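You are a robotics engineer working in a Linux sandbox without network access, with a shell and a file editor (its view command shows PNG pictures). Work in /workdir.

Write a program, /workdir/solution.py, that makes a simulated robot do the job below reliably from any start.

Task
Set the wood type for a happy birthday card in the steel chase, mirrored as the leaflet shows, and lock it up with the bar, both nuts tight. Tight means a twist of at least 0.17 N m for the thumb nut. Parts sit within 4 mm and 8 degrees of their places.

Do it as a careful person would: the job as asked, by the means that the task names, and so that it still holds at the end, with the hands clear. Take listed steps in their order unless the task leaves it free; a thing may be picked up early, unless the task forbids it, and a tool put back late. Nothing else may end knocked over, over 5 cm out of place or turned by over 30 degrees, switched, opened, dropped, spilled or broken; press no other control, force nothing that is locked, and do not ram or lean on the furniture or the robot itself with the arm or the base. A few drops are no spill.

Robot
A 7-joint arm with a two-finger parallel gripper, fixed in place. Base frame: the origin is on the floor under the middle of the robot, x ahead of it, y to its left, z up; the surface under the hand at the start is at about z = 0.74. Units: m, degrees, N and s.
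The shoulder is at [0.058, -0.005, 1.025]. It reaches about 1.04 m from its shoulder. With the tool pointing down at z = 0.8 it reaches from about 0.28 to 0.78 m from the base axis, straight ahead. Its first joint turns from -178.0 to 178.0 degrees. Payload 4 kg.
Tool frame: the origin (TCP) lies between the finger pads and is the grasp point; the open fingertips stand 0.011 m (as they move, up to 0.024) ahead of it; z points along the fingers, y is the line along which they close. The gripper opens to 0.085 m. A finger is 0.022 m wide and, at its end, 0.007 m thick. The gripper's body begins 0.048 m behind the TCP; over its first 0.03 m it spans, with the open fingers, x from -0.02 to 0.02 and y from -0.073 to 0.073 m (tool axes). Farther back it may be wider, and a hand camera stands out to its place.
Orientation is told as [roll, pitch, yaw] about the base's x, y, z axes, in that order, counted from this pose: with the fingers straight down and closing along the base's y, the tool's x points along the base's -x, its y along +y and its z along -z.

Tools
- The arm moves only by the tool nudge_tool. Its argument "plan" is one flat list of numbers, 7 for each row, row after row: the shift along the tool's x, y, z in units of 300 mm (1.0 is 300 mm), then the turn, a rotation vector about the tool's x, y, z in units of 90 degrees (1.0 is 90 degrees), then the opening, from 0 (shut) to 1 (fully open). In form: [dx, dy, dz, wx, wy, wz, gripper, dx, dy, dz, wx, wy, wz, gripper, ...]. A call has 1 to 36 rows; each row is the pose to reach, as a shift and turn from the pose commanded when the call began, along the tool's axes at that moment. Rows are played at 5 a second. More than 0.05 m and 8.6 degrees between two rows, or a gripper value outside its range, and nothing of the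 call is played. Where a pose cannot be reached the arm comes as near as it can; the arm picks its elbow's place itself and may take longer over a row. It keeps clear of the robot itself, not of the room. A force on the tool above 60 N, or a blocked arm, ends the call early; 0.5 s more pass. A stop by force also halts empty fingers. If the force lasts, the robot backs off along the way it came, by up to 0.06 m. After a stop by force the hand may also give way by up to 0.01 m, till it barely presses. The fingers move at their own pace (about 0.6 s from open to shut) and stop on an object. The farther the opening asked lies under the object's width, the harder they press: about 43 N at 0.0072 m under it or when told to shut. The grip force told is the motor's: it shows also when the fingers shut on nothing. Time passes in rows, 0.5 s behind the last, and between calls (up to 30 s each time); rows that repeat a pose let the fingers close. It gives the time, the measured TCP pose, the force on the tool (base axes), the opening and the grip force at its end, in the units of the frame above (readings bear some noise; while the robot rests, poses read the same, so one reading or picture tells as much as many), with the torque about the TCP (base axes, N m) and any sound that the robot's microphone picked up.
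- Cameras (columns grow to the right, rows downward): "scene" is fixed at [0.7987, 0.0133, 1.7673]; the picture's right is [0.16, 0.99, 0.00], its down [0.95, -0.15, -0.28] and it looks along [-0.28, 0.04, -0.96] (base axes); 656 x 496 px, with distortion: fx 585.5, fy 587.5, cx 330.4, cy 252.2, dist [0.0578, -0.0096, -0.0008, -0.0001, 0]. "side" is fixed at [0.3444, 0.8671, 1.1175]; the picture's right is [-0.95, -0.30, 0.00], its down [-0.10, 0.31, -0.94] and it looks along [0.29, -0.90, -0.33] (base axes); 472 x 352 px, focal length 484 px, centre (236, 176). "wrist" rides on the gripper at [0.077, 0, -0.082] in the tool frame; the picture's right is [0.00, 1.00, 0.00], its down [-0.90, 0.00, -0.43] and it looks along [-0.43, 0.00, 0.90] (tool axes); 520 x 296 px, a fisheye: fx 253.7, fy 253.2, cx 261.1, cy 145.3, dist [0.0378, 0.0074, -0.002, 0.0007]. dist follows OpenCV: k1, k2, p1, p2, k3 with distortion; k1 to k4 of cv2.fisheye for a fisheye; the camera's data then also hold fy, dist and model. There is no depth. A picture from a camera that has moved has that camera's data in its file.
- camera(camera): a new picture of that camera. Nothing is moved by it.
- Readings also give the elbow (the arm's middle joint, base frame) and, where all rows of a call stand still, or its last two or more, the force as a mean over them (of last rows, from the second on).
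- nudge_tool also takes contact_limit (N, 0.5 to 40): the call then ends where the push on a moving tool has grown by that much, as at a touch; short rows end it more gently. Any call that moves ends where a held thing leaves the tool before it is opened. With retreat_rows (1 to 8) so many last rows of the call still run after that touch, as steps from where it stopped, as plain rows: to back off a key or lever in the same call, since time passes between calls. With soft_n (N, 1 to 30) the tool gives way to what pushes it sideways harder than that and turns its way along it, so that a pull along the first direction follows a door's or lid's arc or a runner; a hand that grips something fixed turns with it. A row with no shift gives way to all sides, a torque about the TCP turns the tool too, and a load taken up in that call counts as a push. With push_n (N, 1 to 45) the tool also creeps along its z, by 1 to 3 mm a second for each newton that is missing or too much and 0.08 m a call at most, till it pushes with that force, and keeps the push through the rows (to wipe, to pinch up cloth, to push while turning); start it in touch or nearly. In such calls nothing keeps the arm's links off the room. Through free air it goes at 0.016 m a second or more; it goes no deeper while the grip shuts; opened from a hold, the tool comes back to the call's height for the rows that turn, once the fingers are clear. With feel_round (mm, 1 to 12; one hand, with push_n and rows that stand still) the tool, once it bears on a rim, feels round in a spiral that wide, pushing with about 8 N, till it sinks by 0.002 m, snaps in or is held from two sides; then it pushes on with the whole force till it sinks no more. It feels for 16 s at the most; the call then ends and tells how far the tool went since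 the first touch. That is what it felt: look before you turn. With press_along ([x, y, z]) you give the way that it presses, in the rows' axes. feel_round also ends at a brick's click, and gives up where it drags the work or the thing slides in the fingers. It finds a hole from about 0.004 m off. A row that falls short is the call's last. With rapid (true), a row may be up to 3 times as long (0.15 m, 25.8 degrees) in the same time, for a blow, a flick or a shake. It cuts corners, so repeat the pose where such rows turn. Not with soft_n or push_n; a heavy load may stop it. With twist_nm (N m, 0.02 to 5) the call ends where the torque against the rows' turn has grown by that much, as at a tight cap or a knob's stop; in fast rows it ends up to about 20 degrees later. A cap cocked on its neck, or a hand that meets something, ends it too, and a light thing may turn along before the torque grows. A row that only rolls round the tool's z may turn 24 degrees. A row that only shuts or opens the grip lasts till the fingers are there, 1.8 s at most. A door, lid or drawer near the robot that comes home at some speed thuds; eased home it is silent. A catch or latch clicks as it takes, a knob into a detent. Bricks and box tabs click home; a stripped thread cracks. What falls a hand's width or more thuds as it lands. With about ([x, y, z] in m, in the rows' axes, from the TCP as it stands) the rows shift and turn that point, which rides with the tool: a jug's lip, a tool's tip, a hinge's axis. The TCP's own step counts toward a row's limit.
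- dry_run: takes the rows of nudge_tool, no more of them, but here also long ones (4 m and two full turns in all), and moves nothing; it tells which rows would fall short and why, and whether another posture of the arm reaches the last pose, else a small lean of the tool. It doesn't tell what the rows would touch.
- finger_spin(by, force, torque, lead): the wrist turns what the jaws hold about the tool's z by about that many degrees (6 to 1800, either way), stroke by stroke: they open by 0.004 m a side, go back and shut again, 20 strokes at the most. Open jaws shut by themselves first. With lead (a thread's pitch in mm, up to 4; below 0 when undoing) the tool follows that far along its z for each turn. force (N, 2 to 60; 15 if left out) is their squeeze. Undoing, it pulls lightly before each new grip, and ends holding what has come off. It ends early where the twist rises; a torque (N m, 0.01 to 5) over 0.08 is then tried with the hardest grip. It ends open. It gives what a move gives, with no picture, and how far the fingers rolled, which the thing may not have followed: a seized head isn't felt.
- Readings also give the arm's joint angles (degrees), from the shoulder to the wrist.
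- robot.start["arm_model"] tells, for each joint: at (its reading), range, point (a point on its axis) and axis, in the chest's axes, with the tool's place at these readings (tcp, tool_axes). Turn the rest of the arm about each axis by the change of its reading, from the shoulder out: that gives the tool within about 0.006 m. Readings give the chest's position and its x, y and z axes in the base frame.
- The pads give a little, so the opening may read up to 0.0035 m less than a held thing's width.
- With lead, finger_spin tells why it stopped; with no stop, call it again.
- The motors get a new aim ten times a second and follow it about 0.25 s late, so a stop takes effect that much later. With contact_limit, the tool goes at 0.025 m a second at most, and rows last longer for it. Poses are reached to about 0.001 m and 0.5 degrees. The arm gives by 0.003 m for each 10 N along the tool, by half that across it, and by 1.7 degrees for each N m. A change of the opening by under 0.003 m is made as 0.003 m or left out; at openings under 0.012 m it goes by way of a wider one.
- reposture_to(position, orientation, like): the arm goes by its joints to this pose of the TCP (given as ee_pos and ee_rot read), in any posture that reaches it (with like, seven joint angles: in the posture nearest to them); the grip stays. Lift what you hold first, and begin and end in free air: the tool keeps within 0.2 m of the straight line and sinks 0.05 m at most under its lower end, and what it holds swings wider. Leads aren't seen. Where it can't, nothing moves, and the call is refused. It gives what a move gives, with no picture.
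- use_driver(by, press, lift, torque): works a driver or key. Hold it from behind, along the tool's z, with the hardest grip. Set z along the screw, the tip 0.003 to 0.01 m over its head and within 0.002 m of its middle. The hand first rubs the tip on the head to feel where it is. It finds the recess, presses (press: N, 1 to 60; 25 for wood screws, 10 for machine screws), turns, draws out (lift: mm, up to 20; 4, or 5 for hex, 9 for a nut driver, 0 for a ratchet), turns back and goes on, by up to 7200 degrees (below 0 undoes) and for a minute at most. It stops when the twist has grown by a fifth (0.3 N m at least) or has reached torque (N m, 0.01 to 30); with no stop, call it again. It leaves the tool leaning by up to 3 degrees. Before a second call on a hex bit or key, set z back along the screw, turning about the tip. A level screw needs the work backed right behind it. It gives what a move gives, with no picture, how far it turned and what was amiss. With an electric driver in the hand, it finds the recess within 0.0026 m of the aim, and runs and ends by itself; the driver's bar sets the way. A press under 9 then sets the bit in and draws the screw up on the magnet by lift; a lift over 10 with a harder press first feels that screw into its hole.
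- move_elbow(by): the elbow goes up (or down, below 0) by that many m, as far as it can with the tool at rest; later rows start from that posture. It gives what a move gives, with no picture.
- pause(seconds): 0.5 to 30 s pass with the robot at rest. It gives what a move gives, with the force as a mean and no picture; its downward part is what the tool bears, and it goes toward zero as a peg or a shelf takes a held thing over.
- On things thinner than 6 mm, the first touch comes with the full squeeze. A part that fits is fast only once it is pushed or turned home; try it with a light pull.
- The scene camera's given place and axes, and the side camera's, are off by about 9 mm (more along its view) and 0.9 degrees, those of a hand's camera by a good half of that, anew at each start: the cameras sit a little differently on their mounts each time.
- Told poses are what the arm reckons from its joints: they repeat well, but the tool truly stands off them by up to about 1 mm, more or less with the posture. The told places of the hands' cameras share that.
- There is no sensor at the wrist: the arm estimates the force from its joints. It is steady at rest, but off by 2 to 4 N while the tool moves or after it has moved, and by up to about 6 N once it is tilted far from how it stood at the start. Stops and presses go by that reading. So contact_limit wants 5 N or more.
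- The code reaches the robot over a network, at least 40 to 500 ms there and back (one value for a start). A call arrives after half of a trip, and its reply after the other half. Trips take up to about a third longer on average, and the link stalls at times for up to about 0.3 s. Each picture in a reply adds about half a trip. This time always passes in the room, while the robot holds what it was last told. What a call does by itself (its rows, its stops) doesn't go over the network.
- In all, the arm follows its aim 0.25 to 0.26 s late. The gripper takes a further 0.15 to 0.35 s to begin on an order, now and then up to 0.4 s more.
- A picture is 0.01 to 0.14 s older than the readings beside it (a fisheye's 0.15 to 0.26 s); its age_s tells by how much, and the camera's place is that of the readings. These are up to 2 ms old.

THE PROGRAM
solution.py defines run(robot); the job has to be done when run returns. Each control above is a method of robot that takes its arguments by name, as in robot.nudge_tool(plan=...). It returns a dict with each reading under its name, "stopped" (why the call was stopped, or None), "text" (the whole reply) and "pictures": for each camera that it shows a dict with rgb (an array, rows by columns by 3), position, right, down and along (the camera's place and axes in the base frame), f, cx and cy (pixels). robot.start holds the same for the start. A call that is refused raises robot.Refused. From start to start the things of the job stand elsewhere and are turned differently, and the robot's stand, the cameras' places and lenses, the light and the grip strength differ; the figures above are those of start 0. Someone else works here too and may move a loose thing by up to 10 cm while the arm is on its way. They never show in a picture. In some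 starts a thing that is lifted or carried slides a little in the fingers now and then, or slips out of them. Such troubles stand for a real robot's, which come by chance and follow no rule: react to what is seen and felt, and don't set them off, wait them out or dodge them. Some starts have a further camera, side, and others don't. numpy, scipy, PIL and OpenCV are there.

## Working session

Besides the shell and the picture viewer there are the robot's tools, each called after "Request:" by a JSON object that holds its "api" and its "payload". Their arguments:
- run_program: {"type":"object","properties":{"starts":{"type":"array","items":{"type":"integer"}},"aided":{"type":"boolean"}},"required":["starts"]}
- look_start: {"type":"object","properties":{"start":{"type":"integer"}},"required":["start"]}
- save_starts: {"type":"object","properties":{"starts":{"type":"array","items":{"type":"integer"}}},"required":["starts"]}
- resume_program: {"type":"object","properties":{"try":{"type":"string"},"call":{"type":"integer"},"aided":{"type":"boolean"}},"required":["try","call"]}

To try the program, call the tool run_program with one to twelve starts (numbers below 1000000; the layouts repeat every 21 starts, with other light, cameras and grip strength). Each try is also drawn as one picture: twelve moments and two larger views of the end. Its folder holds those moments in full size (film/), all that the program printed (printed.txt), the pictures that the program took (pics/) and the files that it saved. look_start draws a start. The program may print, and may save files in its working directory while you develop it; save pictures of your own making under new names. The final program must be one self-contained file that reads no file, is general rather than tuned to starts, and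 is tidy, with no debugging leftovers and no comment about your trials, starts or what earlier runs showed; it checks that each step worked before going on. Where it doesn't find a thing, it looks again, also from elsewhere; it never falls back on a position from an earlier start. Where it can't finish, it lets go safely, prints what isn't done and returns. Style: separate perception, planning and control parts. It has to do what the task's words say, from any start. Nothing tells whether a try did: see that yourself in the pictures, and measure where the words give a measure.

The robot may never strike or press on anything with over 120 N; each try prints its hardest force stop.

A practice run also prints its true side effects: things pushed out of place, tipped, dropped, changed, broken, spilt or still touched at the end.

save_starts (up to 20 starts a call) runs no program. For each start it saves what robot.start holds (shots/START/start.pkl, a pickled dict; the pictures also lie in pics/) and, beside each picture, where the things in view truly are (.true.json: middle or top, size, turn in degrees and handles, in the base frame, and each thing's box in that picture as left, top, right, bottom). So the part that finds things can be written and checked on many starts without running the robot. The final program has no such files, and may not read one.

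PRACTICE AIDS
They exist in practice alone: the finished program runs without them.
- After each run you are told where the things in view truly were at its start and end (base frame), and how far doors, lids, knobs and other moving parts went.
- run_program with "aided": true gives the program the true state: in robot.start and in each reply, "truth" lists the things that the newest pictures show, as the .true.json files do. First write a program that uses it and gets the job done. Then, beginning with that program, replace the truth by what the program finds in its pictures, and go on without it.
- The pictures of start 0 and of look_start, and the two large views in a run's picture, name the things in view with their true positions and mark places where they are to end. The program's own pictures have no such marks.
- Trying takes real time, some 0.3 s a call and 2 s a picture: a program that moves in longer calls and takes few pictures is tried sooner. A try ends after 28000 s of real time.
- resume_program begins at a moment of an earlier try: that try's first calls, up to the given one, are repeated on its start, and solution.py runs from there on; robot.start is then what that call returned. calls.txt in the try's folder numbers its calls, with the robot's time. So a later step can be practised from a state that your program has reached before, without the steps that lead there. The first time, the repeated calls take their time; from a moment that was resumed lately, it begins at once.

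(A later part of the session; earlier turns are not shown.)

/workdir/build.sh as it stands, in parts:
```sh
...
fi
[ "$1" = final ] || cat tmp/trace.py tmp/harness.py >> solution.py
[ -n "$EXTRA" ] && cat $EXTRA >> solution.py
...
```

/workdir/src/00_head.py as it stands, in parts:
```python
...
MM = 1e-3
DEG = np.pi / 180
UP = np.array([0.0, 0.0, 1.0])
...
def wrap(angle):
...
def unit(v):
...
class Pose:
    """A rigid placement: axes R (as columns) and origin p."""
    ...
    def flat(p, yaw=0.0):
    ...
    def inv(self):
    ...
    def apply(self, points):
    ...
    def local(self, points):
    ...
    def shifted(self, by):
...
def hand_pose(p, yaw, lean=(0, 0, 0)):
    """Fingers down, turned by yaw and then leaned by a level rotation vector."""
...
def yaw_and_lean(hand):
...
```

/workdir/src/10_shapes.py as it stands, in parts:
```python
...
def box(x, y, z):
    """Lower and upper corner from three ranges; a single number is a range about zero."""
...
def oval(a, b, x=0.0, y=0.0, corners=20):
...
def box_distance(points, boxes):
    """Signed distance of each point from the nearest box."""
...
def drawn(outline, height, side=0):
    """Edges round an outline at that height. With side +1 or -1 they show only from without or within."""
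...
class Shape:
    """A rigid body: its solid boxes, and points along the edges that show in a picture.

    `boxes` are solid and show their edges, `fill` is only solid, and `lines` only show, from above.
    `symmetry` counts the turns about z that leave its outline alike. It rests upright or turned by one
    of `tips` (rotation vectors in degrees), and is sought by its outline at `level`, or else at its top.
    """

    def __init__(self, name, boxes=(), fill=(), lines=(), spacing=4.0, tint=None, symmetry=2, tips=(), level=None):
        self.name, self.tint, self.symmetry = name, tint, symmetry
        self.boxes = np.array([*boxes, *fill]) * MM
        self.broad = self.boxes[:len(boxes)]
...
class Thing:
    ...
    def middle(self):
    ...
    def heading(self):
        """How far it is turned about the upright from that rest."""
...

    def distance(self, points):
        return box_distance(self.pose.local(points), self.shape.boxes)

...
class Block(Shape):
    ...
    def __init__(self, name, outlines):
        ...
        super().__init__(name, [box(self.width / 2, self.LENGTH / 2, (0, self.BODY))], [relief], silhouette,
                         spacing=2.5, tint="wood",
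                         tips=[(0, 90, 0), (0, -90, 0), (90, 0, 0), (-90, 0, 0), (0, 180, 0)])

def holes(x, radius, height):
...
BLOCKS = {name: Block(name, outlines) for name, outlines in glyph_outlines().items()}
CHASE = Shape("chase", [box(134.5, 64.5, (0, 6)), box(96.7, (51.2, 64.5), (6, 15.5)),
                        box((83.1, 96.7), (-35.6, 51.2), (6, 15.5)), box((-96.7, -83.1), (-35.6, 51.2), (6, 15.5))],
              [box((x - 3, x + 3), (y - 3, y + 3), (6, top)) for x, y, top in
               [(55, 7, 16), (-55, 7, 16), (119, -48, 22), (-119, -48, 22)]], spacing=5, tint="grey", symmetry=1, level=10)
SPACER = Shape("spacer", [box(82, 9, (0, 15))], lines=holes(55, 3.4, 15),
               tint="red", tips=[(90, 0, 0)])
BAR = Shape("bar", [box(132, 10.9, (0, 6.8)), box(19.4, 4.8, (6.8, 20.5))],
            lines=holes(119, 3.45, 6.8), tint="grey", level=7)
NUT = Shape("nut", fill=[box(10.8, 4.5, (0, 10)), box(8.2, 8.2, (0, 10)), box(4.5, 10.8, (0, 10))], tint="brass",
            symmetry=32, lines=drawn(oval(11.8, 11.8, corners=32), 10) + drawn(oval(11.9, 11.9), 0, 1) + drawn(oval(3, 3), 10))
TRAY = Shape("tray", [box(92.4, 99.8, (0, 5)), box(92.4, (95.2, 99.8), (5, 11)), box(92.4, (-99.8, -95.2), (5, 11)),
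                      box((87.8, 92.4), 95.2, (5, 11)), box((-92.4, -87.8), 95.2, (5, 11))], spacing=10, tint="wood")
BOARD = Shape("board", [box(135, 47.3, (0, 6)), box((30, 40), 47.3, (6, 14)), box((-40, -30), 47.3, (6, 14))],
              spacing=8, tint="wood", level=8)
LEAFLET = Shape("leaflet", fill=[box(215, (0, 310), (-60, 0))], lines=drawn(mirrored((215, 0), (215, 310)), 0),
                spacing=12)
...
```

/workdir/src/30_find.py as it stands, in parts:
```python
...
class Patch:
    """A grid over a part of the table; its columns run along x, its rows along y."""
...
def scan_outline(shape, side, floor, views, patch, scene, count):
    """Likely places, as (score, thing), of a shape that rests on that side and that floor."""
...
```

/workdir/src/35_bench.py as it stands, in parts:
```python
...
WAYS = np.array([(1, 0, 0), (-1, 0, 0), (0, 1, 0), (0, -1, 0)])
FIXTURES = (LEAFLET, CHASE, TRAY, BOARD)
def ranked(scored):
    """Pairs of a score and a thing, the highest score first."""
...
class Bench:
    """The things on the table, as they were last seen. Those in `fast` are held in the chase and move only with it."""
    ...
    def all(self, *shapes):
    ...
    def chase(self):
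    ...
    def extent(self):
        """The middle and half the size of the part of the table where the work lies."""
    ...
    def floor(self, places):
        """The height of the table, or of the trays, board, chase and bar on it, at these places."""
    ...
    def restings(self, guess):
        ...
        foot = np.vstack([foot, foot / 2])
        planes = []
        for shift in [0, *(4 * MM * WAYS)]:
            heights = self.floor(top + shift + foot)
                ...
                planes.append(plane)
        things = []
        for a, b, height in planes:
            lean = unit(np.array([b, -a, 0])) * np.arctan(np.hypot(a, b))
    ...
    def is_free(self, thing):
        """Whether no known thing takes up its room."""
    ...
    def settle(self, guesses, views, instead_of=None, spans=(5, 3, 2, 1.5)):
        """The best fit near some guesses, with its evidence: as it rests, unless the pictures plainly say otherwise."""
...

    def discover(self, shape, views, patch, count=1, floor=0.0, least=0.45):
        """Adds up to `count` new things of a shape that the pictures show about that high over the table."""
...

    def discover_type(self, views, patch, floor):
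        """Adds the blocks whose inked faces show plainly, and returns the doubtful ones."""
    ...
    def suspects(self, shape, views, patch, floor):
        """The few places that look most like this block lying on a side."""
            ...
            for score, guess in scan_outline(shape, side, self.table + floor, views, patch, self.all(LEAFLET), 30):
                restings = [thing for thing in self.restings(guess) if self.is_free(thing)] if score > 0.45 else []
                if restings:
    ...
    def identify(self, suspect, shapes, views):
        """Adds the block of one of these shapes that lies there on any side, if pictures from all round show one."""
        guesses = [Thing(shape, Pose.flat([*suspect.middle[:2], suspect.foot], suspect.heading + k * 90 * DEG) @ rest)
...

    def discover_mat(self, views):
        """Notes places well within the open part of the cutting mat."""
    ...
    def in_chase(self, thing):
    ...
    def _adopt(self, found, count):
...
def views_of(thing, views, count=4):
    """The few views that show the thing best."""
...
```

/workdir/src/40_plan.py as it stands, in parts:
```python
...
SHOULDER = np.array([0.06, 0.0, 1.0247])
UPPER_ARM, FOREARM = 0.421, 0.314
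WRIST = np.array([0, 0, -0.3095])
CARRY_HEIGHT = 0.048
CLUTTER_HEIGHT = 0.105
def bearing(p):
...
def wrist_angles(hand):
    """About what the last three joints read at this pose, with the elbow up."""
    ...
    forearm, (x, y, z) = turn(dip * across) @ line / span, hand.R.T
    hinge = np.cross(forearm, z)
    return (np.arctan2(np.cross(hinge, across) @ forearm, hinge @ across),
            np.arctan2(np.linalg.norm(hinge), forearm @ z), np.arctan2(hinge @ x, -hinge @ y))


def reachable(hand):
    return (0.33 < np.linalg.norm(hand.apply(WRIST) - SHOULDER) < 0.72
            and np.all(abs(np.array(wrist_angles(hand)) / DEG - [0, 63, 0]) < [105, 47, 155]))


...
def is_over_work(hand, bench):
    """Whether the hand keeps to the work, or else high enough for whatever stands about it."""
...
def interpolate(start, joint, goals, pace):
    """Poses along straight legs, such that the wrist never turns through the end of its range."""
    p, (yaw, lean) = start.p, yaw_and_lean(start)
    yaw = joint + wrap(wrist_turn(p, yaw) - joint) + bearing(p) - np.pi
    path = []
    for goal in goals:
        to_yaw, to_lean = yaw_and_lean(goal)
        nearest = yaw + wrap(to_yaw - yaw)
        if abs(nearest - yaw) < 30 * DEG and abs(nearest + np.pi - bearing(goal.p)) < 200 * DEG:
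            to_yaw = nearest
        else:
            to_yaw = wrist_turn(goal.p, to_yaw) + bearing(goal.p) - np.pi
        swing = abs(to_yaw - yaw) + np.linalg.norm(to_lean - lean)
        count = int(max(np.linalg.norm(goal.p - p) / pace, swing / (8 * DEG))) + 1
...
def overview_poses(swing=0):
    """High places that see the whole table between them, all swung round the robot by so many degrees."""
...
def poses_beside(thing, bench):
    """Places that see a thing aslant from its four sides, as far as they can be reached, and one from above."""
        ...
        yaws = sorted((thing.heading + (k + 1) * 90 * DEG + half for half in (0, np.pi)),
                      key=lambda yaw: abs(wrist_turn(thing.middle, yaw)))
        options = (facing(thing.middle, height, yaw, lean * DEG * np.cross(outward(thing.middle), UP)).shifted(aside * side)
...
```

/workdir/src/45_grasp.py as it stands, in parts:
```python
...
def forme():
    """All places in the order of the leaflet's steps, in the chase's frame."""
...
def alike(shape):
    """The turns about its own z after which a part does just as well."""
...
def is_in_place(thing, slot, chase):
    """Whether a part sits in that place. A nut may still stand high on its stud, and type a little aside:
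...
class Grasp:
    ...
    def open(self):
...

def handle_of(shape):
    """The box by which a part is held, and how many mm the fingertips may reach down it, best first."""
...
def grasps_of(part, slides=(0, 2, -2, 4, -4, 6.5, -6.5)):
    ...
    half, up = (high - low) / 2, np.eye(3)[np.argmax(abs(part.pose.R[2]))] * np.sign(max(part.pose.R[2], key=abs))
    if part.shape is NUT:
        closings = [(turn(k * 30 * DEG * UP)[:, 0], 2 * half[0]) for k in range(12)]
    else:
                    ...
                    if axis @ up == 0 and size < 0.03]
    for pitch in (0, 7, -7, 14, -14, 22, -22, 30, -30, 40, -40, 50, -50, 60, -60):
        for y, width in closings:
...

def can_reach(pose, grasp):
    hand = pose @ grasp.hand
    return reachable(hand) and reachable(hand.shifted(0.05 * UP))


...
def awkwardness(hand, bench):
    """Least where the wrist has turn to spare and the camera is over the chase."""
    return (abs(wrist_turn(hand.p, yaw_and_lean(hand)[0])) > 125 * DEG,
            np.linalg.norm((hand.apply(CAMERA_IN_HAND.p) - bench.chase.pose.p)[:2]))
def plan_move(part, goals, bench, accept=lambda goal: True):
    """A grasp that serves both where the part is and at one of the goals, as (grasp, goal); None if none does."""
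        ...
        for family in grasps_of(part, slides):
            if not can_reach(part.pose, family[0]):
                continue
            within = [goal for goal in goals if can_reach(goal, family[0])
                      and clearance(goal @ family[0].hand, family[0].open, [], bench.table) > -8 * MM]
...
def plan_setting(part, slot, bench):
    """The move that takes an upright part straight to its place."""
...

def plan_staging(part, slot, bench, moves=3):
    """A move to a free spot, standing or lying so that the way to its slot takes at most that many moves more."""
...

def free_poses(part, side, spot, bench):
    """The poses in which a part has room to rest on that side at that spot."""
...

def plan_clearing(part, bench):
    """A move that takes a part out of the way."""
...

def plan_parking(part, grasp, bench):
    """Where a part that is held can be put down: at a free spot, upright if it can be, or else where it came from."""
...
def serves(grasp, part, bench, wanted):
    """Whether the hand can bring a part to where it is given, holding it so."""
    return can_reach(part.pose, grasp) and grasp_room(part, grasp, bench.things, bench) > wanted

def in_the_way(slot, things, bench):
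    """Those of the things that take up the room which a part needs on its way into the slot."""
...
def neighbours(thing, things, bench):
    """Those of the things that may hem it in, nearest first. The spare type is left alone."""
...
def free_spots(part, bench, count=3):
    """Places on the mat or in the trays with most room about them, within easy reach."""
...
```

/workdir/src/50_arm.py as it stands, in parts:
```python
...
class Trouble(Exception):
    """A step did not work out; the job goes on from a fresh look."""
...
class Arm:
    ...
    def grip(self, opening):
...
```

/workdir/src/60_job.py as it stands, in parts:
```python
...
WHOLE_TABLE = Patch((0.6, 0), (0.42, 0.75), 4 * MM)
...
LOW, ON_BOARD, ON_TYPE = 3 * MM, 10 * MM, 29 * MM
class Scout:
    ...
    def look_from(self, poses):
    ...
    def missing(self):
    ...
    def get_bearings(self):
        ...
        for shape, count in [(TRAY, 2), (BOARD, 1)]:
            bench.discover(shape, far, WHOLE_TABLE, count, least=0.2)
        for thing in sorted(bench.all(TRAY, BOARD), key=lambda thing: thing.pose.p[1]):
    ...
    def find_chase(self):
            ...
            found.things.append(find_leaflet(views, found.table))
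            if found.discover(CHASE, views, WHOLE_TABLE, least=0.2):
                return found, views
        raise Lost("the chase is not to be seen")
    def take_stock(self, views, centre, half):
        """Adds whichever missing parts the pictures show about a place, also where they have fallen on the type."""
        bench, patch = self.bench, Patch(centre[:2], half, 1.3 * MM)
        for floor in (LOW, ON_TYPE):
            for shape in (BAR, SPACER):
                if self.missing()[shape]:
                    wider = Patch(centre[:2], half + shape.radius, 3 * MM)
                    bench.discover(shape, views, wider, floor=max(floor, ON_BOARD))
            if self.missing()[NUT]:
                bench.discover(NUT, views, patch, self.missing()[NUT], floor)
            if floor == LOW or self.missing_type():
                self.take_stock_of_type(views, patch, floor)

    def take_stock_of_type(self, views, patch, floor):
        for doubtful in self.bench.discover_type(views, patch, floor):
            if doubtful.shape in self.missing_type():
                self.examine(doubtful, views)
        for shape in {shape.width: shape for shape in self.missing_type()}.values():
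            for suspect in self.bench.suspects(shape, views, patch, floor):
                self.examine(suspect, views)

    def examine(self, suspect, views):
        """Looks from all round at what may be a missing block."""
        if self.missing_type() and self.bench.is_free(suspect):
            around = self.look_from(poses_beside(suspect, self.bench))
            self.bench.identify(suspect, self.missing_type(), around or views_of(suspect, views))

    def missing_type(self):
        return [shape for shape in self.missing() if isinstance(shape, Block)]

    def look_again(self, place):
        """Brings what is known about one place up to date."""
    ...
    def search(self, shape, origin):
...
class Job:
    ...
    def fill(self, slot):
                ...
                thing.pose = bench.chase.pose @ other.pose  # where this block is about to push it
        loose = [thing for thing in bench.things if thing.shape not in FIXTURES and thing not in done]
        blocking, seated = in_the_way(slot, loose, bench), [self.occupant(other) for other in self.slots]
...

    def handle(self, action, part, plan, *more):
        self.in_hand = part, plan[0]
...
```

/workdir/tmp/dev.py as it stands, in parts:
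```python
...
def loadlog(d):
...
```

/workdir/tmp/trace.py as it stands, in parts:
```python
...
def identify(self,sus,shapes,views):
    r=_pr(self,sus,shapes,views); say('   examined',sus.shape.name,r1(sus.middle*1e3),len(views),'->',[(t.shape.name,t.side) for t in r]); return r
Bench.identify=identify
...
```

```bash
cd /workdir && python - <<'E'
import re
p='src/40_plan.py'; s=open(p).read()
s=s.replace('''    hinge = np.cross(forearm, z)
    return (np.arctan2(np.cross(hinge, across) @ forearm, hinge @ across),
            np.arctan2(np.linalg.norm(hinge), forearm @ z), np.arctan2(hinge @ x, -hinge @ y))


def reachable(hand):
    return (0.33 < np.linalg.norm(hand.apply(WRIST) - SHOULDER) < 0.72
            and np.all(abs(np.array(wrist_angles(hand)) / DEG - [0, 63, 0]) < [105, 47, 155]))
''','''    hinge = unit(np.cross(forearm, z))
    hinge *= np.sign(hinge @ across + 0.7)
    return np.arctan2([np.cross(hinge, across) @ forearm, np.cross(forearm, z) @ hinge, hinge @ x],
                      [hinge @ across, forearm @ z, -hinge @ y])


def reachable(hand):
    return (0.33 < np.linalg.norm(hand.apply(WRIST) - SHOULDER) < 0.72
            and np.all(abs(wrist_angles(hand)) < WRIST_RANGE))


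def winding(hand, joint):
    """The hand's yaw, counted as far round as goes with that reading of the last joint."""
    about = joint + bearing(hand.p) - np.pi
    return about + wrap(yaw_and_lean(hand)[0] - about)
''')
s=s.replace('''WRIST = np.array([0, 0, -0.3095])
''','''WRIST, WRIST_RANGE = np.array([0, 0, -0.3095]), np.array([105, 110, 155]) * DEG
''')
s=s.replace('''    p, (yaw, lean) = start.p, yaw_and_lean(start)
    yaw = joint + wrap(wrist_turn(p, yaw) - joint) + bearing(p) - np.pi
    path = []
    for goal in goals:
        to_yaw, to_lean = yaw_and_lean(goal)
        nearest = yaw + wrap(to_yaw - yaw)
        if abs(nearest - yaw) < 30 * DEG and abs(nearest + np.pi - bearing(goal.p)) < 200 * DEG:
            to_yaw = nearest
        else:
            to_yaw = wrist_turn(goal.p, to_yaw) + bearing(goal.p) - np.pi
''','''    p, yaw, lean = start.p, winding(start, joint), yaw_and_lean(start)[1]
    path = []
    for goal in goals:
        to_yaw, to_lean = yaw_and_lean(goal)
        to_yaw = yaw + wrap(to_yaw - yaw)
        if abs(to_yaw - yaw) > 30 * DEG or abs(to_yaw + np.pi - bearing(goal.p)) > 200 * DEG:
            to_yaw = winding(goal, wrist_angles(goal)[2])
''')
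s=s.replace('''                      key=lambda yaw: abs(wrist_turn(thing.middle, yaw)))''','''                      key=lambda yaw: abs(wrist_angles(hand_pose(thing.middle, yaw))[2]))''')
open(p,'w').write(s)
p='src/45_grasp.py'; s=open(p).read()
s=s.replace("abs(wrist_turn(hand.p, yaw_and_lean(hand)[0])) > 125 * DEG","abs(wrist_angles(hand)[2]) > 125 * DEG")
open(p,'w').write(s)
E
cat > tmp/t_wr.py <<'E'
exec(open('/workdir/tmp/dev.py').read())
for d in ['028_start40','028_start38','027_start24','027_start35']:
    log=loadlog(d); E=[];bad=0
    for i,(n,k,r) in enumerate(log):
        if 'elbow' in r:
            h=handof(r); J=np.array(r['joint angles'][4:]); m=wrist_angles(h)/DEG
            E.append([i,*wrap((m-J)*DEG)/DEG,*J,h.tilt/DEG,reachable(h),(winding(h,J[2]*DEG)-winding(h,m[2]*DEG))/DEG])
    E=np.array(E); print(d,'maxerr',abs(E[:,1:4]).max(0),'p95',np.percentile(abs(E[:,1:4]),95,axis=0),'j range',E[:,4:7].min(0),E[:,4:7].max(0),'unreach',(E[:,8]==0).sum(),'wind',abs(E[:,9]).max())
    print(E[E[:,8]==0][:6].round())
print([ (reachable(h),(wrist_angles(h)/DEG).round()) for s in (0,10,-10) for h in overview_poses(s)])
E
python tmp/t_wr.py
```

```text
028_start40 maxerr [90.37 49.03 81.18] p95 [33.04  7.16 31.81] j range [ -39.8   -0.4 -175.7] [109.7 117.5 142.5] unreach 45 wind 360.0000000000001
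[[ 216.  -13.  -49.  -10.  108.  118. -176.   68.    0. -360.]
 [ 218.  -13.  -49.  -10.  108.  117. -175.   68.    0. -360.]
 [ 219.  -13.  -49.  -10.  108.  117. -175.   68.    0. -360.]
 [ 220.  -10.  -44.   -7.  104.  112. -175.   68.    0. -360.]
 [ 222.  -10.  -44.   -7.  104.  112. -175.   68.    0. -360.]
 [ 247.    0.    3.   -0.   91.   62. -161.   65.    0.    0.]]
028_start38 maxerr [50.85 11.7  42.69] p95 [27.44  4.12 22.32] j range [ -41.6   34.4 -155.5] [ 50.9 109.6 143.7] unreach 3 wind 1.0177774980683254e-13
[[   0.   20.   -3.  -18.  -20.   75. -152.    0.    0.    0.]
 [   1.   18.   -2.  -15.  -18.   94. -156.    0.    0.   -0.]
 [ 191.   23.   -1.   -0.  -22.  110.  -94.    8.    0.    0.]]
027_start24 maxerr [82.46 44.27 77.91] p95 [71.69 33.94 52.57] j range [ -49.4    5.8 -159.1] [ 79.1  87.3 147.4] unreach 0 wind 1.0177774980683254e-13
[]
027_start35 maxerr [79.41 41.9  55.41] p95 [75.35 37.68 52.45] j range [ -40.3   26.4 -164.4] [ 79.5  96.  149.9] unreach 2 wind 1.0177774980683254e-13
[[  0. -29.  -6.  23.  28.  82. 146.   0.   0.   0.]
 [  1. -27.  -5.  20.  27.  96. 150.   0.   0.   0.]]
[(np.True_, array([ 0., 74., -0.])), (np.True_, array([ 0., 74., -0.])), (np.True_, array([-0., 61.,  0.])), (np.True_, array([-0., 61., -0.])), (np.True_, array([ 0., 61., -0.])), (np.True_, array([ 0., 61., -0.])), (np.True_, array([-0., 74.,  0.])), (np.True_, array([ 0., 74., -0.])), (np.True_, array([-0., 74.,  0.])), (np.True_, array([ 0., 61., -0.])), (np.True_, array([-0., 61.,  0.])), (np.True_, array([ 0., 61., -0.])), (np.True_, array([-0., 61.,  0.])), (np.True_, array([-0., 74.,  0.])), (np.True_, array([-0., 74.,  0.])), (np.True_, array([ 0., 74., -0.])), (np.True_, array([ 0., 61., -0.])), (np.True_, array([-0., 61.,  0.])), (np.True_, array([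 0., 61., -0.])), (np.True_, array([ 0., 61., -0.])), (np.True_, array([ 0., 74., -0.]))]
```

```bash
cd /workdir && python - <<'E'
p='src/35_bench.py'; s=open(p).read()
old=s[s.index("        planes = []\n        for shift in"):s.index("        things = []\n        for a, b, height in planes")]
new='''        floors = [self.floor(top + shift + foot) for shift in [0, *(4 * MM * WAYS)]]
        leaning = [linprog(UP, -(foot + UP), -heights, bounds=[(-0.7, 0.7), (-0.7, 0.7), (None, None)]).x
                   if np.ptp(heights) else heights[0] * UP for heights in floors]
        planes = []
        for plane in [*leaning, floors[0].max() * UP]:
            if all(abs((foot + UP) @ (plane - other)).max() > 1.5 * MM for other in planes):
                planes.append(plane)
'''
s=s.replace(old,new)
open(p,'w').write(s)
E
grep -n "adopt\|TROUBLE\|recover\|== #\|DROP" runs/028_start40/trace.txt | cut -c1-190 | sed -n 1,60p
```

```text
2:== #54 t79 the spacer
11:== #66 t117 * in the top row
22:== #83 t150 Y in the top row
25:   DROP 67.4 -22.5 41.8 -0.2 -0.2 46.1
26:  !! TROUBLE #91 test drop
27:  recover #91 
31:   adopt [('Y', 4, '0', '460.5 71.6 762.4')] ['0.84']
34:== #110 t198 Y in the top row
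43:== #125 t223 P in the top row
48:== #136 t242 P in the top row
58:== #151 t269 P in the top row
68:== #165 t292 A in the top row
78:== #181 t321 H in the top row
88:== #195 t345 * in the top row
98:== #209 t369 Y in the bottom row
104:  !! TROUBLE #221 it did not stay as it was put down
105:  recover #221 
109:   adopt [('Y', 3, '0', '394.5 317.7 756.5')] ['0.83']
112:== #240 t439 Y in the bottom row
118:  !! TROUBLE #253 it did not stay as it was put down
119:  recover #253 
121:   adopt [('Y', 0, '0', '404.4 319.0 751.2')] ['0.78']
123:== #261 t484 Y in the bottom row
125:  !! TROUBLE #263 it is not where it was
126:  recover #263 afresh
127:   adopt [('chase', 0, '0', '493.9 57.6 750.7')] ['1.56', '0.72', '0.63', '0.59']
128:   adopt [('tray', 0, '0', '600.5 -224.5 745.2'), ('tray', 0, '0', '599.9 325.2 745.2')] ['1.84', '1.76', '0.75', '0.69']
129:   adopt [('board', 0, '0', '692.2 50.5 746.6')] ['1.46', '0.60', '0.72']
133:   adopt [('nut', 0, '0', '667.0 165.2 750.5'), ('nut', 0, '0', '620.2 4.2 744.7')] ['1.70', '1.50']
134:   adopt [('E', 0, '0', '659.9 377.5 756.2'), ('T', 0, '0', '656.0 314.4 756.1'), ('I', 0, '0', '660.0 273.3 756.1'), ('D', 0, '0', '539.8 325.2 756.1'), ('Y', 0, '0', '436.7 382.4 751.3
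137:== #318 t566 Y in the bottom row
147:== #332 t599 A in the bottom row
157:== #347 t625 D in the bottom row
167:== #363 t654 H in the bottom row
177:== #378 t679 T in the bottom row
187:== #392 t702 R in the bottom row
197:== #408 t730 I in the bottom row
207:== #422 t755 B in the bottom row
217:== #443 t789 the bar
218:   adopt [('bar', 0, '12', '534.7 -44.0 780.1')] ['0.77']
223:== #467 t824 the bar
224:   adopt [('bar', 0, '4', '194.1 16.7 745.2')] ['1.16']
226:== #485 t856 the bar
228:  !! TROUBLE #487 it is not where it was
229:  recover #487 
232:== #494 t875 the bar
233:   adopt [('bar', 0, '12', '534.7 -44.2 780.0')] ['0.76']
238:== #518 t911 the bar
239:   adopt [('bar', 0, '6', '543.0 47.7 754.2')] ['0.78']
244:== #536 t943 the bar
245:   adopt [('bar', 0, '4', '194.5 15.8 745.5')] ['1.16']
247:== #554 t977 the bar
249:  !! TROUBLE #556 it is not where it was
250:  recover #556 
253:== #563 t996 the bar
254:   adopt [('bar', 0, '4', '544.0 42.4 751.9')] ['0.99']
259:== #623 t1091 the bar
261:   adopt [('bar', 0, '40', '740.9 44.1 754.0')] ['1.20']
263:== #672 t1175 the bar
265:  !! TROUBLE #674 it is not where it was
```

```bash
cd /workdir && head -1 runs/028_start40/trace.txt; cat > tmp/t_bar.py <<'E'
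exec(open('/workdir/tmp/dev.py').read())
cam,b,V=resume('028_start40',54)
print([t.shape.name for t in b.things])
close=[v for v in V if v.call<54][7:]
for t in b.all(BAR): print('had',t.pose.p,t.slant/DEG); b.things.remove(t)
_a=Bench._adopt
def ad(s,f,c):
    print([('%.2f'%e,t.shape.name,(t.middle*1e3).round(),round(t.slant/DEG)) for e,t in ranked(f)]); return _a(s,f,c)
Bench._adopt=ad
c,h=b.extent()
r=b.discover(BAR,close,Patch(c,h+BAR.radius,3*MM),floor=0.01)
if r: mont([drawv(v,r) for v in views_of(r[0],close)[:2]],1)
E
python tmp/t_bar.py
```

```text
known chase leaflet tray tray board spacer nut nut E I T D A * P H A Y L Y P H B * R | missing ['bar'] table 739.6
['chase', 'leaflet', 'tray', 'tray', 'board', 'spacer', 'nut', 'nut', 'E', 'I', 'T', 'D', 'A', '*', 'P', 'H', 'A', 'Y', 'L', 'Y', 'P', 'H', 'B', '*', 'R']
[('1.64', 'bar', array([740.,  44., 764.]), 0)]
```

```bash
cd /workdir && cat > tmp/t_slip.py <<'E'
exec(open('/workdir/tmp/dev.py').read())
import os
for d in sorted(os.listdir('runs')):
    if not (21<=int(d[:3])<=27) or not os.path.exists(f'runs/{d}/log.pkl'): continue
    log=loadlog(d); out=[]; grip=None; ng=0
    for i,(n,k,r) in enumerate(log):
        if n=='nudge_tool' and 'ee_pos' in r:
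            if k['plan'][-1]==0 and len(k['plan'])==21 and not any(k['plan'][:6]) and 'push_n' not in k: grip=(i,np.array(r['ee_pos']),r['time_s'],r['opening']); ng+=1
            if r['stopped'] and 'left the tool' in r['stopped'] and grip:
                e=np.array(r['ee_pos'])-grip[1]; out.append('w%.0f +%d d%.0f h%.0f t%.1f'%(grip[3]*1e3,i-grip[0],np.hypot(*e[:2])*1e3,e[2]*1e3,r['time_s']-grip[2]))
    print(d,len(log),out)
E
python tmp/t_slip.py
```

```text
021_start1 744 ['w34 +2 d189 h43 t3.5']
021_start11 606 ['w22 +5 d180 h30 t9.1']
021_start2 557 []
021_start9 649 []
022_start11 209 []
023_start11 173 []
024_start21 625 ['w34 +2 d0 h26 t2.4', 'w24 +2 d69 h44 t3.5']
024_start23 599 []
024_start26 528 []
024_start54 933 []
024_start71 718 ['w25 +2 d206 h44 t4.8']
024_start72 3302 ['w34 +2 d105 h43 t3.3']
024_start74 1099 []
024_start81 907 ['w22 +2 d52 h43 t2.8', 'w25 +2 d113 h44 t5.9']
025_start23 161 []
026_start23 39 []
027_start24 783 ['w18 +2 d73 h35 t5.2', 'w34 +2 d134 h43 t3.5', 'w40 +2 d86 h48 t3.1', 'w25 +2 d67 h48 t2.8']
027_start25 825 []
027_start27 773 ['w18 +1 d0 h20 t1.8', 'w18 +1 d1 h20 t2.0', 'w34 +2 d0 h26 t2.3']
027_start28 668 ['w34 +2 d195 h43 t4.0', 'w34 +2 d70 h43 t3.3', 'w25 +2 d1 h26 t2.8']
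027_start31 815 []
027_start34 604 []
027_start35 686 ['w24 +1 d1 h21 t1.9', 'w25 +1 d1 h20 t1.9']
027_start36 821 ['w34 +2 d199 h44 t4.9']
```

```bash
cd /workdir && cat > tmp/t_st.py <<'E'
exec(open('/workdir/tmp/dev.py').read())
ims=[]
for d,c in [('028_start38',182),('028_start73',135),('028_start73',110)]:
    cam,b,V=resume(d,c); slots=forme()
    for t in b.things:
        if b.in_chase(t):
            q=b.chase.pose.inv()@t.pose
            if not any(is_in_place(t,s,b.chase) for s in slots): print(d,c,t.shape.name,t.side,'%.0f'%(t.slant/DEG),(b.chase.pose.local(t.middle)*1e3).round(1),q.R.round(2).tolist()); S=t
    print([t.shape.name for t in b.things if b.in_chase(t)])
    vs=views_of(S,[v for v in V if v.call<=c][-5:],3)
    ims+=[crop(v,S.middle,[S],50,3) for v in (vs*3)[:3]]
mont(ims,3)
E
python tmp/t_st.py
```

```text
028_start38 182 A 1 27 [42.7 41.2 23.1] [[-0.02, -0.05, 1.0], [0.45, 0.89, 0.05], [-0.89, 0.45, 0.01]]
['spacer', '*', 'Y', 'P', 'P', 'A']
028_start73 135 Y 2 19 [10.2 36.7 22.1] [[-0.0, 0.26, -0.97], [-0.32, 0.91, 0.25], [0.95, 0.31, 0.08]]
['spacer', '*', 'Y', 'Y']
028_start73 110 Y 2 19 [10.2 36.7 22.1] [[-0.0, 0.26, -0.97], [-0.32, 0.91, 0.25], [0.95, 0.31, 0.08]]
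['spacer', '*', 'Y']
```

View /workdir/tmp/a.png

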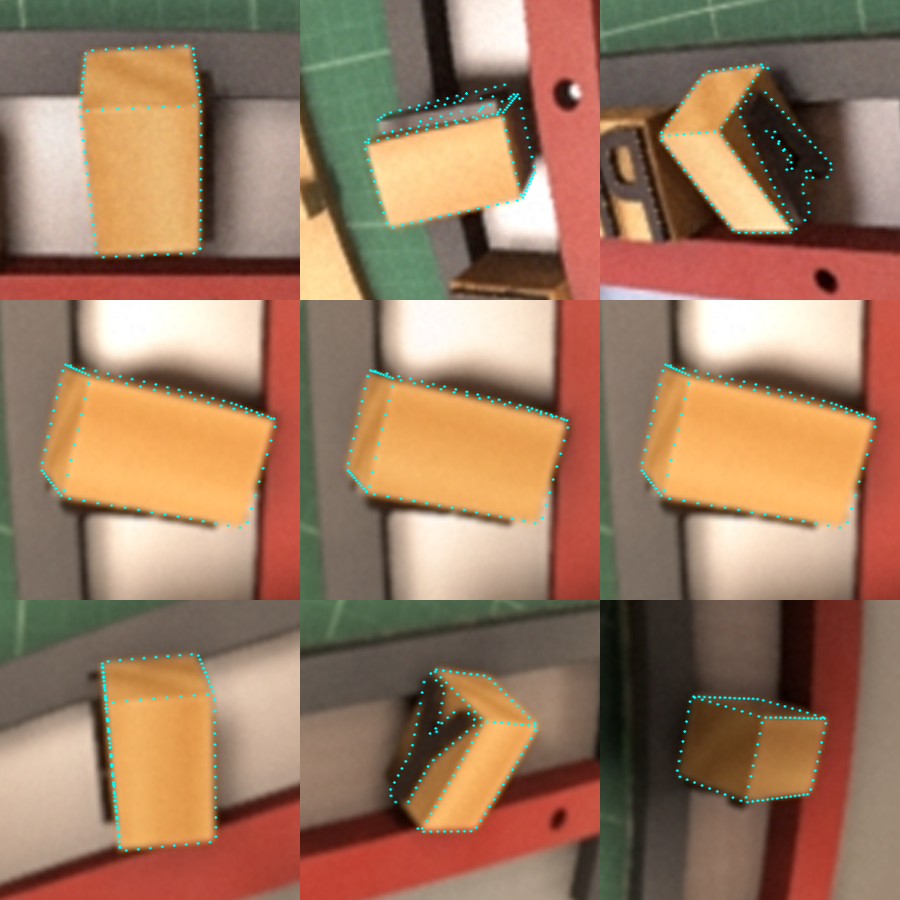

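```bash
cd /workdir && python - <<'E'
p='src/45_grasp.py'; s=open(p).read()
old=s[s.index("def handle_of(shape):"):s.index("    if part.shape is NUT:\n        closings")]
new='''def handle_of(part):
    """The box by which a part is held, and how many mm the fingertips may reach down it, best first."""
    shape = part.shape
    if shape is NUT:
        return box(12, 12, (0, 10)) * MM, (5.2, 4.2)
    if shape is BAR:
        return shape.boxes[1], (11, 9)
    return (shape.low, shape.high) if part.side else shape.boxes[0], (10, 8) if shape is SPACER else (7.5, 6, 10, 3.8)


def grasps_of(part, slides):
    """For each way to turn the hand to a part, the grasps that differ in depth and in place along the pads."""
    (low, high), depths = handle_of(part)
    half, up = (high - low) / 2, part.shape.rests[part.side].R[2].round() * np.sign(np.cos(part.slant))
'''
s=s.replace(old,new)
s=s.replace('''def can_reach(pose, grasp):
    hand = pose @ grasp.hand
    return reachable(hand) and reachable(hand.shifted(0.05 * UP))
''','''def can_reach(pose, grasp, bench):
    hand = pose @ grasp.hand
    return (reachable(hand) and reachable(hand.shifted(0.05 * UP))
            and (hand.tilt < 25 * DEG or is_over_work(hand, bench)))
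''')
s=s.replace("can_reach(part.pose, family[0])","can_reach(part.pose, family[0], bench)").replace("can_reach(goal, family[0])","can_reach(goal, family[0], bench)").replace("can_reach(part.pose, grasp)","can_reach(part.pose, grasp, bench)")
open(p,'w').write(s)
E
cat > tmp/t_st2.py <<'E'
exec(open('/workdir/tmp/dev.py').read())
for d,c in [('028_start38',182),('028_start73',135),('028_start73',110),('028_start40',209)]:
    cam,b,V=resume(d,c); slots=forme()
    S=[t for t in b.things if isinstance(t.shape,Block) and t.side][0]
    slot=[s for s in slots if s.shape is S.shape][-1 if '40' in d else 0]
    for f in (lambda:plan_clearing(S,b),lambda:plan_staging(S,slot,b)):
        t0=time.time(); r=f()
        print(d,S.shape.name,S.side,'%.1fs'%(time.time()-t0),r and (r[0].width,r[0].hand.p*1e3,'tilt',(S.pose@r[0].hand).tilt/DEG,(r[1]@r[0].hand).tilt/DEG,wrist_angles(r[1]@r[0].hand)/DEG,Thing(S.shape,r[1]).side,r[1].p))
E
python tmp/t_st2.py
```

```text
Still running in the background as job /tmp/bash_jobs.1000/66a258c891ed (pid 5926).
```

```bash
cat /tmp/bash_jobs.1000/66a258c891ed/stdout /tmp/bash_jobs.1000/66a258c891ed/stderr; kill -- -$(cat /tmp/bash_jobs.1000/66a258c891ed/pid); cd /workdir; cat > tmp/t_st3.py <<'E'
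exec(open('/workdir/tmp/dev.py').read())
import cProfile,pstats,signal
cam,b,V=resume('028_start38',182); slots=forme()
S=[t for t in b.things if isinstance(t.shape,Block) and t.side][0]
slot=[s for s in slots if s.shape is S.shape][0]
def h(*a): raise KeyboardInterrupt
signal.signal(signal.SIGALRM,h)
t0=time.time(); r=plan_clearing(S,b); print(time.time()-t0,r)
signal.alarm(40)
pr=cProfile.Profile(); pr.enable()
try: r=plan_staging(S,slot,b)
except KeyboardInterrupt: pass
pr.disable(); pstats.Stats(pr).sort_stats('cumtime').print_stats(18)
E
timeout 200 python -u tmp/t_st3.py | cut -c1-150
```

```text
0.3930237293243408 (Grasp(hand=<__main__.Pose object at 0x7f762b293710>, width=np.float64(0.0233), cost=0), <__main__.Pose object at 0x7f762b2aaab0>)
         2656442 function calls (2656433 primitive calls) in 5.036 seconds

   Ordered by: cumulative time
   List reduced from 175 to 18 due to restriction <18>

   ncalls  tottime  percall  cumtime  percall filename:lineno(function)
      3/1    0.000    0.000    5.036    5.036 /workdir/src/45_grasp.py:157(plan_staging)
      9/4    0.020    0.002    5.013    1.253 /workdir/src/45_grasp.py:131(plan_move)
      892    0.004    0.000    2.771    0.003 /workdir/src/40_plan.py:71(clearance)
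      956    0.367    0.000    2.759    0.003 /workdir/src/40_plan.py:59(room)
      515    0.010    0.000    2.758    0.005 /workdir/src/45_grasp.py:113(grasp_room)
    63977    1.777    0.000    1.777    0.000 {method 'reduce' of 'numpy.ufunc' objects}
     4196    0.006    0.000    1.431    0.000 /workdir/src/10_shapes.py:103(distance)
     3450    0.009    0.000    1.408    0.000 /workdir/src/45_grasp.py:107(can_reach)
      3/2    0.000    0.000    1.394    0.697 /workdir/src/45_grasp.py:170(<lambda>)
      3/2    0.000    0.000    1.394    0.697 /workdir/src/45_grasp.py:159(leads_on)
     4202    0.404    0.000    1.386    0.000 /workdir/src/10_shapes.py:17(box_distance)
     4658    0.022    0.000    0.927    0.000 /workdir/src/40_plan.py:34(reachable)
     3313    0.106    0.000    0.860    0.000 /workdir/src/40_plan.py:22(wrist_angles)
      783    0.011    0.000    0.746    0.001 /workdir/src/45_grasp.py:83(grasps_of)
    42828    0.028    0.000    0.698    0.000 {built-in method builtins.sorted}
     6004    0.004    0.000    0.677    0.000 {method 'max' of 'numpy.ndarray' objects}
```

```bash
cd /workdir; cat > tmp/t_st2.py <<'E'
exec(open('/workdir/tmp/dev.py').read())
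import signal
def h(*a): raise KeyboardInterrupt
signal.signal(signal.SIGALRM,h)
for d,c in [('028_start38',182),('028_start73',135),('028_start73',110),('028_start40',209)]:
    cam,b,V=resume(d,c); slots=forme()
    S=[t for t in b.things if isinstance(t.shape,Block) and t.side][0]
    slot=[s for s in slots if s.shape is S.shape][-1 if '40' in d else 0]
    for f in (lambda:plan_clearing(S,b),lambda:plan_staging(S,slot,b)):
        t0=time.time(); signal.alarm(30); p=S.pose
        try: r=f()
        except KeyboardInterrupt: r=None; S.pose=p
        signal.alarm(0)
        print(d,S.shape.name,S.side,'%.1fs'%(time.time()-t0),r and (r[0].width,r[0].hand.p*1e3,'tilt',(S.pose@r[0].hand).tilt/DEG,(r[1]@r[0].hand).tilt/DEG,wrist_angles(r[1]@r[0].hand)/DEG,Thing(S.shape,r[1]).side,r[1].p))
    print(free_spots(S,b))
E
timeout 500 python -u tmp/t_st2.py | sed 's/np.float64//g' | cut -c1-250
```

```text
028_start38 A 1 0.3s ((0.0233), array([-27.62,   0.  ,  11.65]), 'tilt', (26.912312162145785), (0.0), array([  0.  ,  27.28, -90.  ]), 1, array([0.42, 0.19, 0.75]))
028_start38 A 1 3.6s ((0.0233), array([-27.62,   0.  ,  11.65]), 'tilt', (26.912312162145785), (1.4787793334710982e-06), array([  0.  ,  34.61, -45.  ]), 1, array([0.42, 0.28, 0.75]))
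[array([0.42, 0.27, 0.74]), array([ 0.42, -0.26,  0.74]), array([0.4 , 0.18, 0.74])]
028_start73 Y 2 0.4s ((0.0233), array([27.62,  0.  , 11.65]), 'tilt', (18.66318009815164), (0.0), array([  0. ,  32.5, -90. ]), 2, array([0.43, 0.25, 0.75]))
028_start73 Y 2 30.0s None
[array([0.45, 0.32, 0.74]), array([ 0.48, -0.21,  0.74]), array([0.42, 0.24, 0.74])]
028_start73 Y 2 0.5s ((0.0233), array([27.62,  0.  , 11.65]), 'tilt', (18.67338105474399), (0.0), array([  0. ,  32.5, -90. ]), 2, array([0.43, 0.25, 0.75]))
028_start73 Y 2 7.5s ((0.0233), array([27.62,  0.  , 11.65]), 'tilt', (18.67338105474399), (0.0), array([  0.  ,  41.01, -45.  ]), 2, array([0.45, 0.33, 0.75]))
[array([0.45, 0.32, 0.74]), array([ 0.48, -0.21,  0.74]), array([0.42, 0.24, 0.74])]
028_start40 Y 4 0.0s ((0.021500000000000002), array([  0.  , -33.96,  11.65]), 'tilt', (0.00179940872695151), (1.7075472925031877e-06), array([ -0.  ,  31.56, -90.  ]), 4, array([0.38, 0.25, 0.76]))
028_start40 Y 4 0.8s ((0.021500000000000002), array([  0.  , -33.72,  32.28]), 'tilt', (21.999800989293057), (68.0), array([-50.39,  88.51, 152.61]), 0, array([0.42, 0.32, 0.74]))
[array([0.42, 0.32, 0.74]), array([ 0.42, -0.21,  0.74]), array([0.39, 0.24, 0.74])]
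```

```bash
cd /workdir && python - <<'E'
p='src/45_grasp.py'; s=open(p).read()
old=s[s.index("def plan_staging(part, slot, bench, moves=3):"):s.index("def free_poses(")]
new='''def plan_resting(part, side, bench, accept=lambda goal: True):
    """A move that leaves a part on that side at a free spot."""
    plans = (plan_move(part, free_poses(part, side, spot, bench), bench, accept) for spot in free_spots(part, bench))
    return next(filter(None, plans), None)


def plan_staging(part, slot, bench):
    """A move to a free spot that brings a part nearer to its slot: a quarter turn toward upright, or a new heading."""
    onward = part.shape.by_way_of.get(part.side, 0)

    def leads_on(goal):
        before, part.pose = part.pose, goal
        try:
            return bool(plan_resting(part, onward, bench) if part.side else plan_setting(part, slot, bench))
        finally:
            part.pose = before

    return part.side and plan_resting(part, onward, bench) or plan_resting(part, part.side, bench, leads_on)


'''
s=s.replace(old,new)
old=s[s.index("def plan_clearing(part, bench):"):s.index("def plan_parking(")]
s=s.replace(old,'')
open(p,'w').write(s)

p='src/10_shapes.py'; s=open(p).read()
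s=s.replace('''    `symmetry` counts the turns about z that leave its outline alike. It rests upright or turned by one
    of `tips` (rotation vectors in degrees), and is sought by its outline at `level`, or else at its top.
    """

    def __init__(self, name, boxes=(), fill=(), lines=(), spacing=4.0, tint=None, symmetry=2, tips=(), level=None):
        self.name, self.tint, self.symmetry = name, tint, symmetry
''','''    `symmetry` counts the turns about z that leave its outline alike. It is sought by its outline at `level`,
    or else at its top. It rests upright (side 0) or turned by one of `tips`, rotation vectors in degrees;
    from some of these sides the hand can only stand it up `by_way_of` another.
    """

    def __init__(self, name, boxes=(), fill=(), lines=(), spacing=4.0, tint=None, symmetry=2, level=None,
                 tips=(), by_way_of=()):
        self.name, self.tint, self.symmetry, self.by_way_of = name, tint, symmetry, dict(by_way_of)
''')
s=s.replace('''                         spacing=2.5, tint="wood",
                         tips=[(0, 90, 0), (0, -90, 0), (90, 0, 0), (-90, 0, 0), (0, 180, 0)])''','''                         spacing=2.5, tint="wood", by_way_of={5: 1},
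                         tips=[(0, 90, 0), (0, -90, 0), (90, 0, 0), (-90, 0, 0), (0, 180, 0)])''')
old=s[s.index('CHASE = Shape("chase"'):s.index('TRAY = Shape("tray"')]
new='''CHASE = Shape("chase", [box(134.5, 64.5, (0, 6)), box(96.7, (51.2, 64.5), (6, 15.5)),
                        box((83.1, 96.7), (-35.6, 51.2), (6, 15.5)), box((-96.7, -83.1), (-35.6, 51.2), (6, 15.5))],
              fill=[box((x - 3, x + 3), (y - 3, y + 3), (6, top))
                    for x, y, top in [(55, 7, 16), (-55, 7, 16), (119, -48, 22), (-119, -48, 22)]],
              spacing=5, tint="grey", symmetry=1, level=10)
SPACER = Shape("spacer", [box(82, 9, (0, 15))], lines=holes(55, 3.4, 15), tint="red",
               tips=[(90, 0, 0), (0, 90, 0)], by_way_of={1: 2})
BAR = Shape("bar", [box(132, 10.9, (0, 6.8)), box(19.4, 4.8, (6.8, 20.5))], lines=holes(119, 3.45, 6.8),
            tint="grey", level=7)
NUT = Shape("nut", fill=[box(10.8, 4.5, (0, 10)), box(8.2, 8.2, (0, 10)), box(4.5, 10.8, (0, 10))],
            lines=drawn(oval(11.8, 11.8, corners=32), 10) + drawn(oval(11.9, 11.9), 0, 1) + drawn(oval(3, 3), 10),
            tint="brass", symmetry=32)
'''
s=s.replace(old,new)
open(p,'w').write(s)

p='src/60_job.py'; s=open(p).read()
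old=s[s.index("        loose = [thing for thing in bench.things if thing.shape not in FIXTURES and thing not in done]"):s.index("    def handle(self, action")]
new='''        movable = [thing for thing in bench.things if thing.shape not in FIXTURES and thing not in bench.fast]
        seated = [self.occupant(other) for other in self.slots]
        blocking = [thing for thing in movable if bench.in_chase(thing) and thing not in seated]
        blocking += in_the_way(slot, [thing for thing in movable if thing not in done + blocking], bench)
        parts = [thing for thing in blocking if thing.shape is slot.shape][:1]
        for thing in blocking:
            if thing not in parts:
                return self.make_room([thing, *neighbours(thing, movable, bench)])
        parts = parts or [thing for thing in bench.all(slot.shape) if thing not in seated]
        if not parts:
            return self.scout.search(slot.shape, self.arm.pose.p)
        for part in parts:
            plan = plan_setting(part, slot, bench)
            if plan:
                return self.handle(setter.set_in, part, plan, slot)
        for part in parts:
            plan = plan_staging(part, slot, bench)
            if plan:
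                return self.handle(setter.shift, part, plan)
        return self.make_room(blocking + neighbours(parts[0], movable, bench))

    def make_room(self, things):
        """Takes the first of these things that can be gripped out of the way."""
        for thing in things:
            plan = plan_resting(thing, thing.side, self.bench)
            if plan:
                return self.handle(self.setter.shift, thing, plan)
        raise Trouble("the hand has no room")

'''
s=s.replace(old,new)
open(p,'w').write(s)
E
sed -i 's/plan_clearing(S,b)/plan_resting(S,S.side,b)/' tmp/t_st2.py; timeout 500 python -u tmp/t_st2.py | sed 's/np.float64//g' | cut -c1-250 | grep -v "^\["
```

```text
028_start38 A 1 0.3s ((0.0233), array([-27.62,   0.  ,  11.65]), 'tilt', (26.912312162145785), (0.0), array([  0.  ,  34.61, -90.  ]), 1, array([0.43, 0.28, 0.75]))
028_start38 A 1 3.6s ((0.0233), array([-27.62,   0.  ,  11.65]), 'tilt', (26.912312162145785), (1.4787793334710982e-06), array([  0.  ,  34.61, -45.  ]), 1, array([0.42, 0.28, 0.75]))
028_start73 Y 2 0.4s ((0.0233), array([27.62,  0.  , 11.65]), 'tilt', (18.66318009815164), (0.0), array([  0.  ,  41.01, -90.  ]), 2, array([0.46, 0.32, 0.75]))
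028_start73 Y 2 5.7s ((0.0233), array([27.62,  0.  , 11.65]), 'tilt', (18.66318009815164), (0.0), array([  0.  ,  41.01, -45.  ]), 2, array([0.45, 0.33, 0.75]))
028_start73 Y 2 0.4s ((0.0233), array([27.62,  0.  , 11.65]), 'tilt', (18.67338105474399), (0.0), array([  0.  ,  41.01, -90.  ]), 2, array([0.46, 0.32, 0.75]))
028_start73 Y 2 5.5s ((0.0233), array([27.62,  0.  , 11.65]), 'tilt', (18.67338105474399), (0.0), array([  0.  ,  41.01, -45.  ]), 2, array([0.45, 0.33, 0.75]))
028_start40 Y 4 0.0s ((0.021500000000000002), array([  0.  , -33.96,  11.65]), 'tilt', (0.00179940872695151), (0.0), array([  0.  ,  39.84, -90.  ]), 4, array([0.41, 0.32, 0.76]))
028_start40 Y 4 0.6s ((0.021500000000000002), array([  0.  , -33.72,  32.28]), 'tilt', (21.999800989293057), (68.0), array([-50.39,  88.51, 152.61]), 0, array([0.42, 0.32, 0.74]))
```

```bash
cd /workdir && python - <<'E'
p='src/45_grasp.py'; s=open(p).read()
s=s.replace("40, -40, 50, -50, 60, -60):","40, -40, 50, -50):")
s=s.replace('''            and (hand.tilt < 25 * DEG or is_over_work(hand, bench)))''','''            and (hand.tilt < 25 * DEG or hand.tilt < 56 * DEG and is_over_work(hand, bench)))''')
open(p,'w').write(s)
p='src/40_plan.py'; s=open(p).read()
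s=s.replace("np.all(abs(wrist_angles(hand)) < WRIST_RANGE))","np.all(abs(wrist_angles(hand)) < WRIST_RANGE - hand.tilt / 3))")
open(p,'w').write(s)

p='src/10_shapes.py'; s=open(p).read()
s=s.replace('''    def distance(self, points):
        return box_distance(self.pose.local''','''    def relaid(self, shape, rest, turned=0.0):
        """Another thing, or the same one on another side, that lies level in its place."""
        return Thing(shape, Pose.flat([*self.middle[:2], self.foot], self.heading + turned) @ rest)

    def distance(self, points):
        return box_distance(self.pose.local''')
open(p,'w').write(s)

p='src/35_bench.py'; s=open(p).read()
old=s[s.index("    def discover(self, shape"):s.index("    def discover_type(")]
new='''    def free_restings(self, guesses):
        return [thing for guess in guesses for thing in self.restings(guess) if self.is_free(thing)]

    def discover(self, shape, views, patch, count=1, floor=0.0):
        """Adds up to `count` things of a shape that show plainly about that high up, and returns the doubtful ones."""
        found = []
        for outline, guess in scan_outline(shape, 0, self.table + floor, views, patch, self.all(LEAFLET), count + 4):
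            restings = self.free_restings(guess.relaid(shape, rest) for rest in shape.rests[:2]) if outline > 0.3 else []
            if restings:
                score, thing = self.settle(restings, views_of(guess, views))
                found.append((outline + score, thing))
        self._adopt([entry for entry in found if entry[0] > (0.55 if shape in FIXTURES else 1.3)], count)
        return [thing for score, thing in ranked(found) if score > 0.95]

'''
s=s.replace(old,new)
s=s.replace("restings = [thing for thing in self.restings(guess) if self.is_free(thing)] if score > 0.45 else []","restings = self.free_restings([guess]) if score > 0.45 else []")
old=s[s.index('        """Adds the block of one of these shapes that lies there'):s.index("    def discover_mat(")]
new='''        """Adds the part of one of these shapes that lies there on any side, if pictures from all round show one."""
        guesses = [suspect.relaid(shape, rest, k * 90 * DEG) for shape in shapes for rest in shape.rests for k in range(4)]
        score, thing = self.settle([t for guess in guesses for t in self.restings(guess)], views, spans=(4, 2.5, 1.5))
        self._adopt([(score, thing)] if score > 0.55 else [], 1)

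'''
s=s.replace(old,new)
open(p,'w').write(s)

p='src/60_job.py'; s=open(p).read()
s=s.replace("bench.discover(shape, far, WHOLE_TABLE, count, least=0.2)","bench.discover(shape, far, WHOLE_TABLE, count)")
s=s.replace('''            if found.discover(CHASE, views, WHOLE_TABLE, least=0.2):
''','''            found.discover(CHASE, views, WHOLE_TABLE)
            if found.all(CHASE):
''')
old=s[s.index("        bench, patch = self.bench, Patch(centre[:2], half, 1.3 * MM)"):s.index("    def look_again(")]
new='''        bench, patch = self.bench, Patch(centre[:2], half, 1.3 * MM)
        for floor in (LOW, ON_TYPE):
            doubtful = []
            for shape in (BAR, SPACER):
                if self.missing()[shape]:
                    wider = Patch(centre[:2], half + shape.radius, 3 * MM)
                    doubtful += bench.discover(shape, views, wider, floor=max(floor, ON_BOARD))
            if self.missing()[NUT]:
                doubtful += bench.discover(NUT, views, patch, self.missing()[NUT], floor)
            if floor == LOW or self.missing_type():
                doubtful += bench.discover_type(views, patch, floor)
            for suspect in doubtful:
                if self.missing()[suspect.shape]:
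                    self.examine(suspect, views)
            for shape in {shape.width: shape for shape in self.missing_type()}.values():
                for suspect in bench.suspects(shape, views, patch, floor):
                    self.examine(suspect, views)

    def examine(self, suspect, views):
        """Looks from all round at what may be a missing part."""
        shapes = self.missing_type() if isinstance(suspect.shape, Block) else [suspect.shape]
        if shapes and self.bench.is_free(suspect):
            around = self.look_from(poses_beside(suspect, self.bench))
            self.bench.identify(suspect, shapes, around or views_of(suspect, views))

    def missing_type(self):
        return [shape for shape in self.missing() if isinstance(shape, Block)]

'''
s=s.replace(old,new)
open(p,'w').write(s)

p='tmp/trace.py'; s=open(p).read()
s=s.replace("r=_pr(self,sus,shapes,views); say(","n=len(self.things); _pr(self,sus,shapes,views); r=self.things[n:]; say(")
open(p,'w').write(s)
E
grep -n "_adopt" src/*.py
```

```text
src/35_bench.py:109:        self._adopt([entry for entry in found if entry[0] > (0.55 if shape in FIXTURES else 1.3)], count)
src/35_bench.py:120:        self._adopt([entry for entry in found if entry[0] > 0.7], len(found))
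src/35_bench.py:143:        self._adopt([(score, thing)] if score > 0.55 else [], 1)
src/35_bench.py:218:    def _adopt(self, found, count):
```

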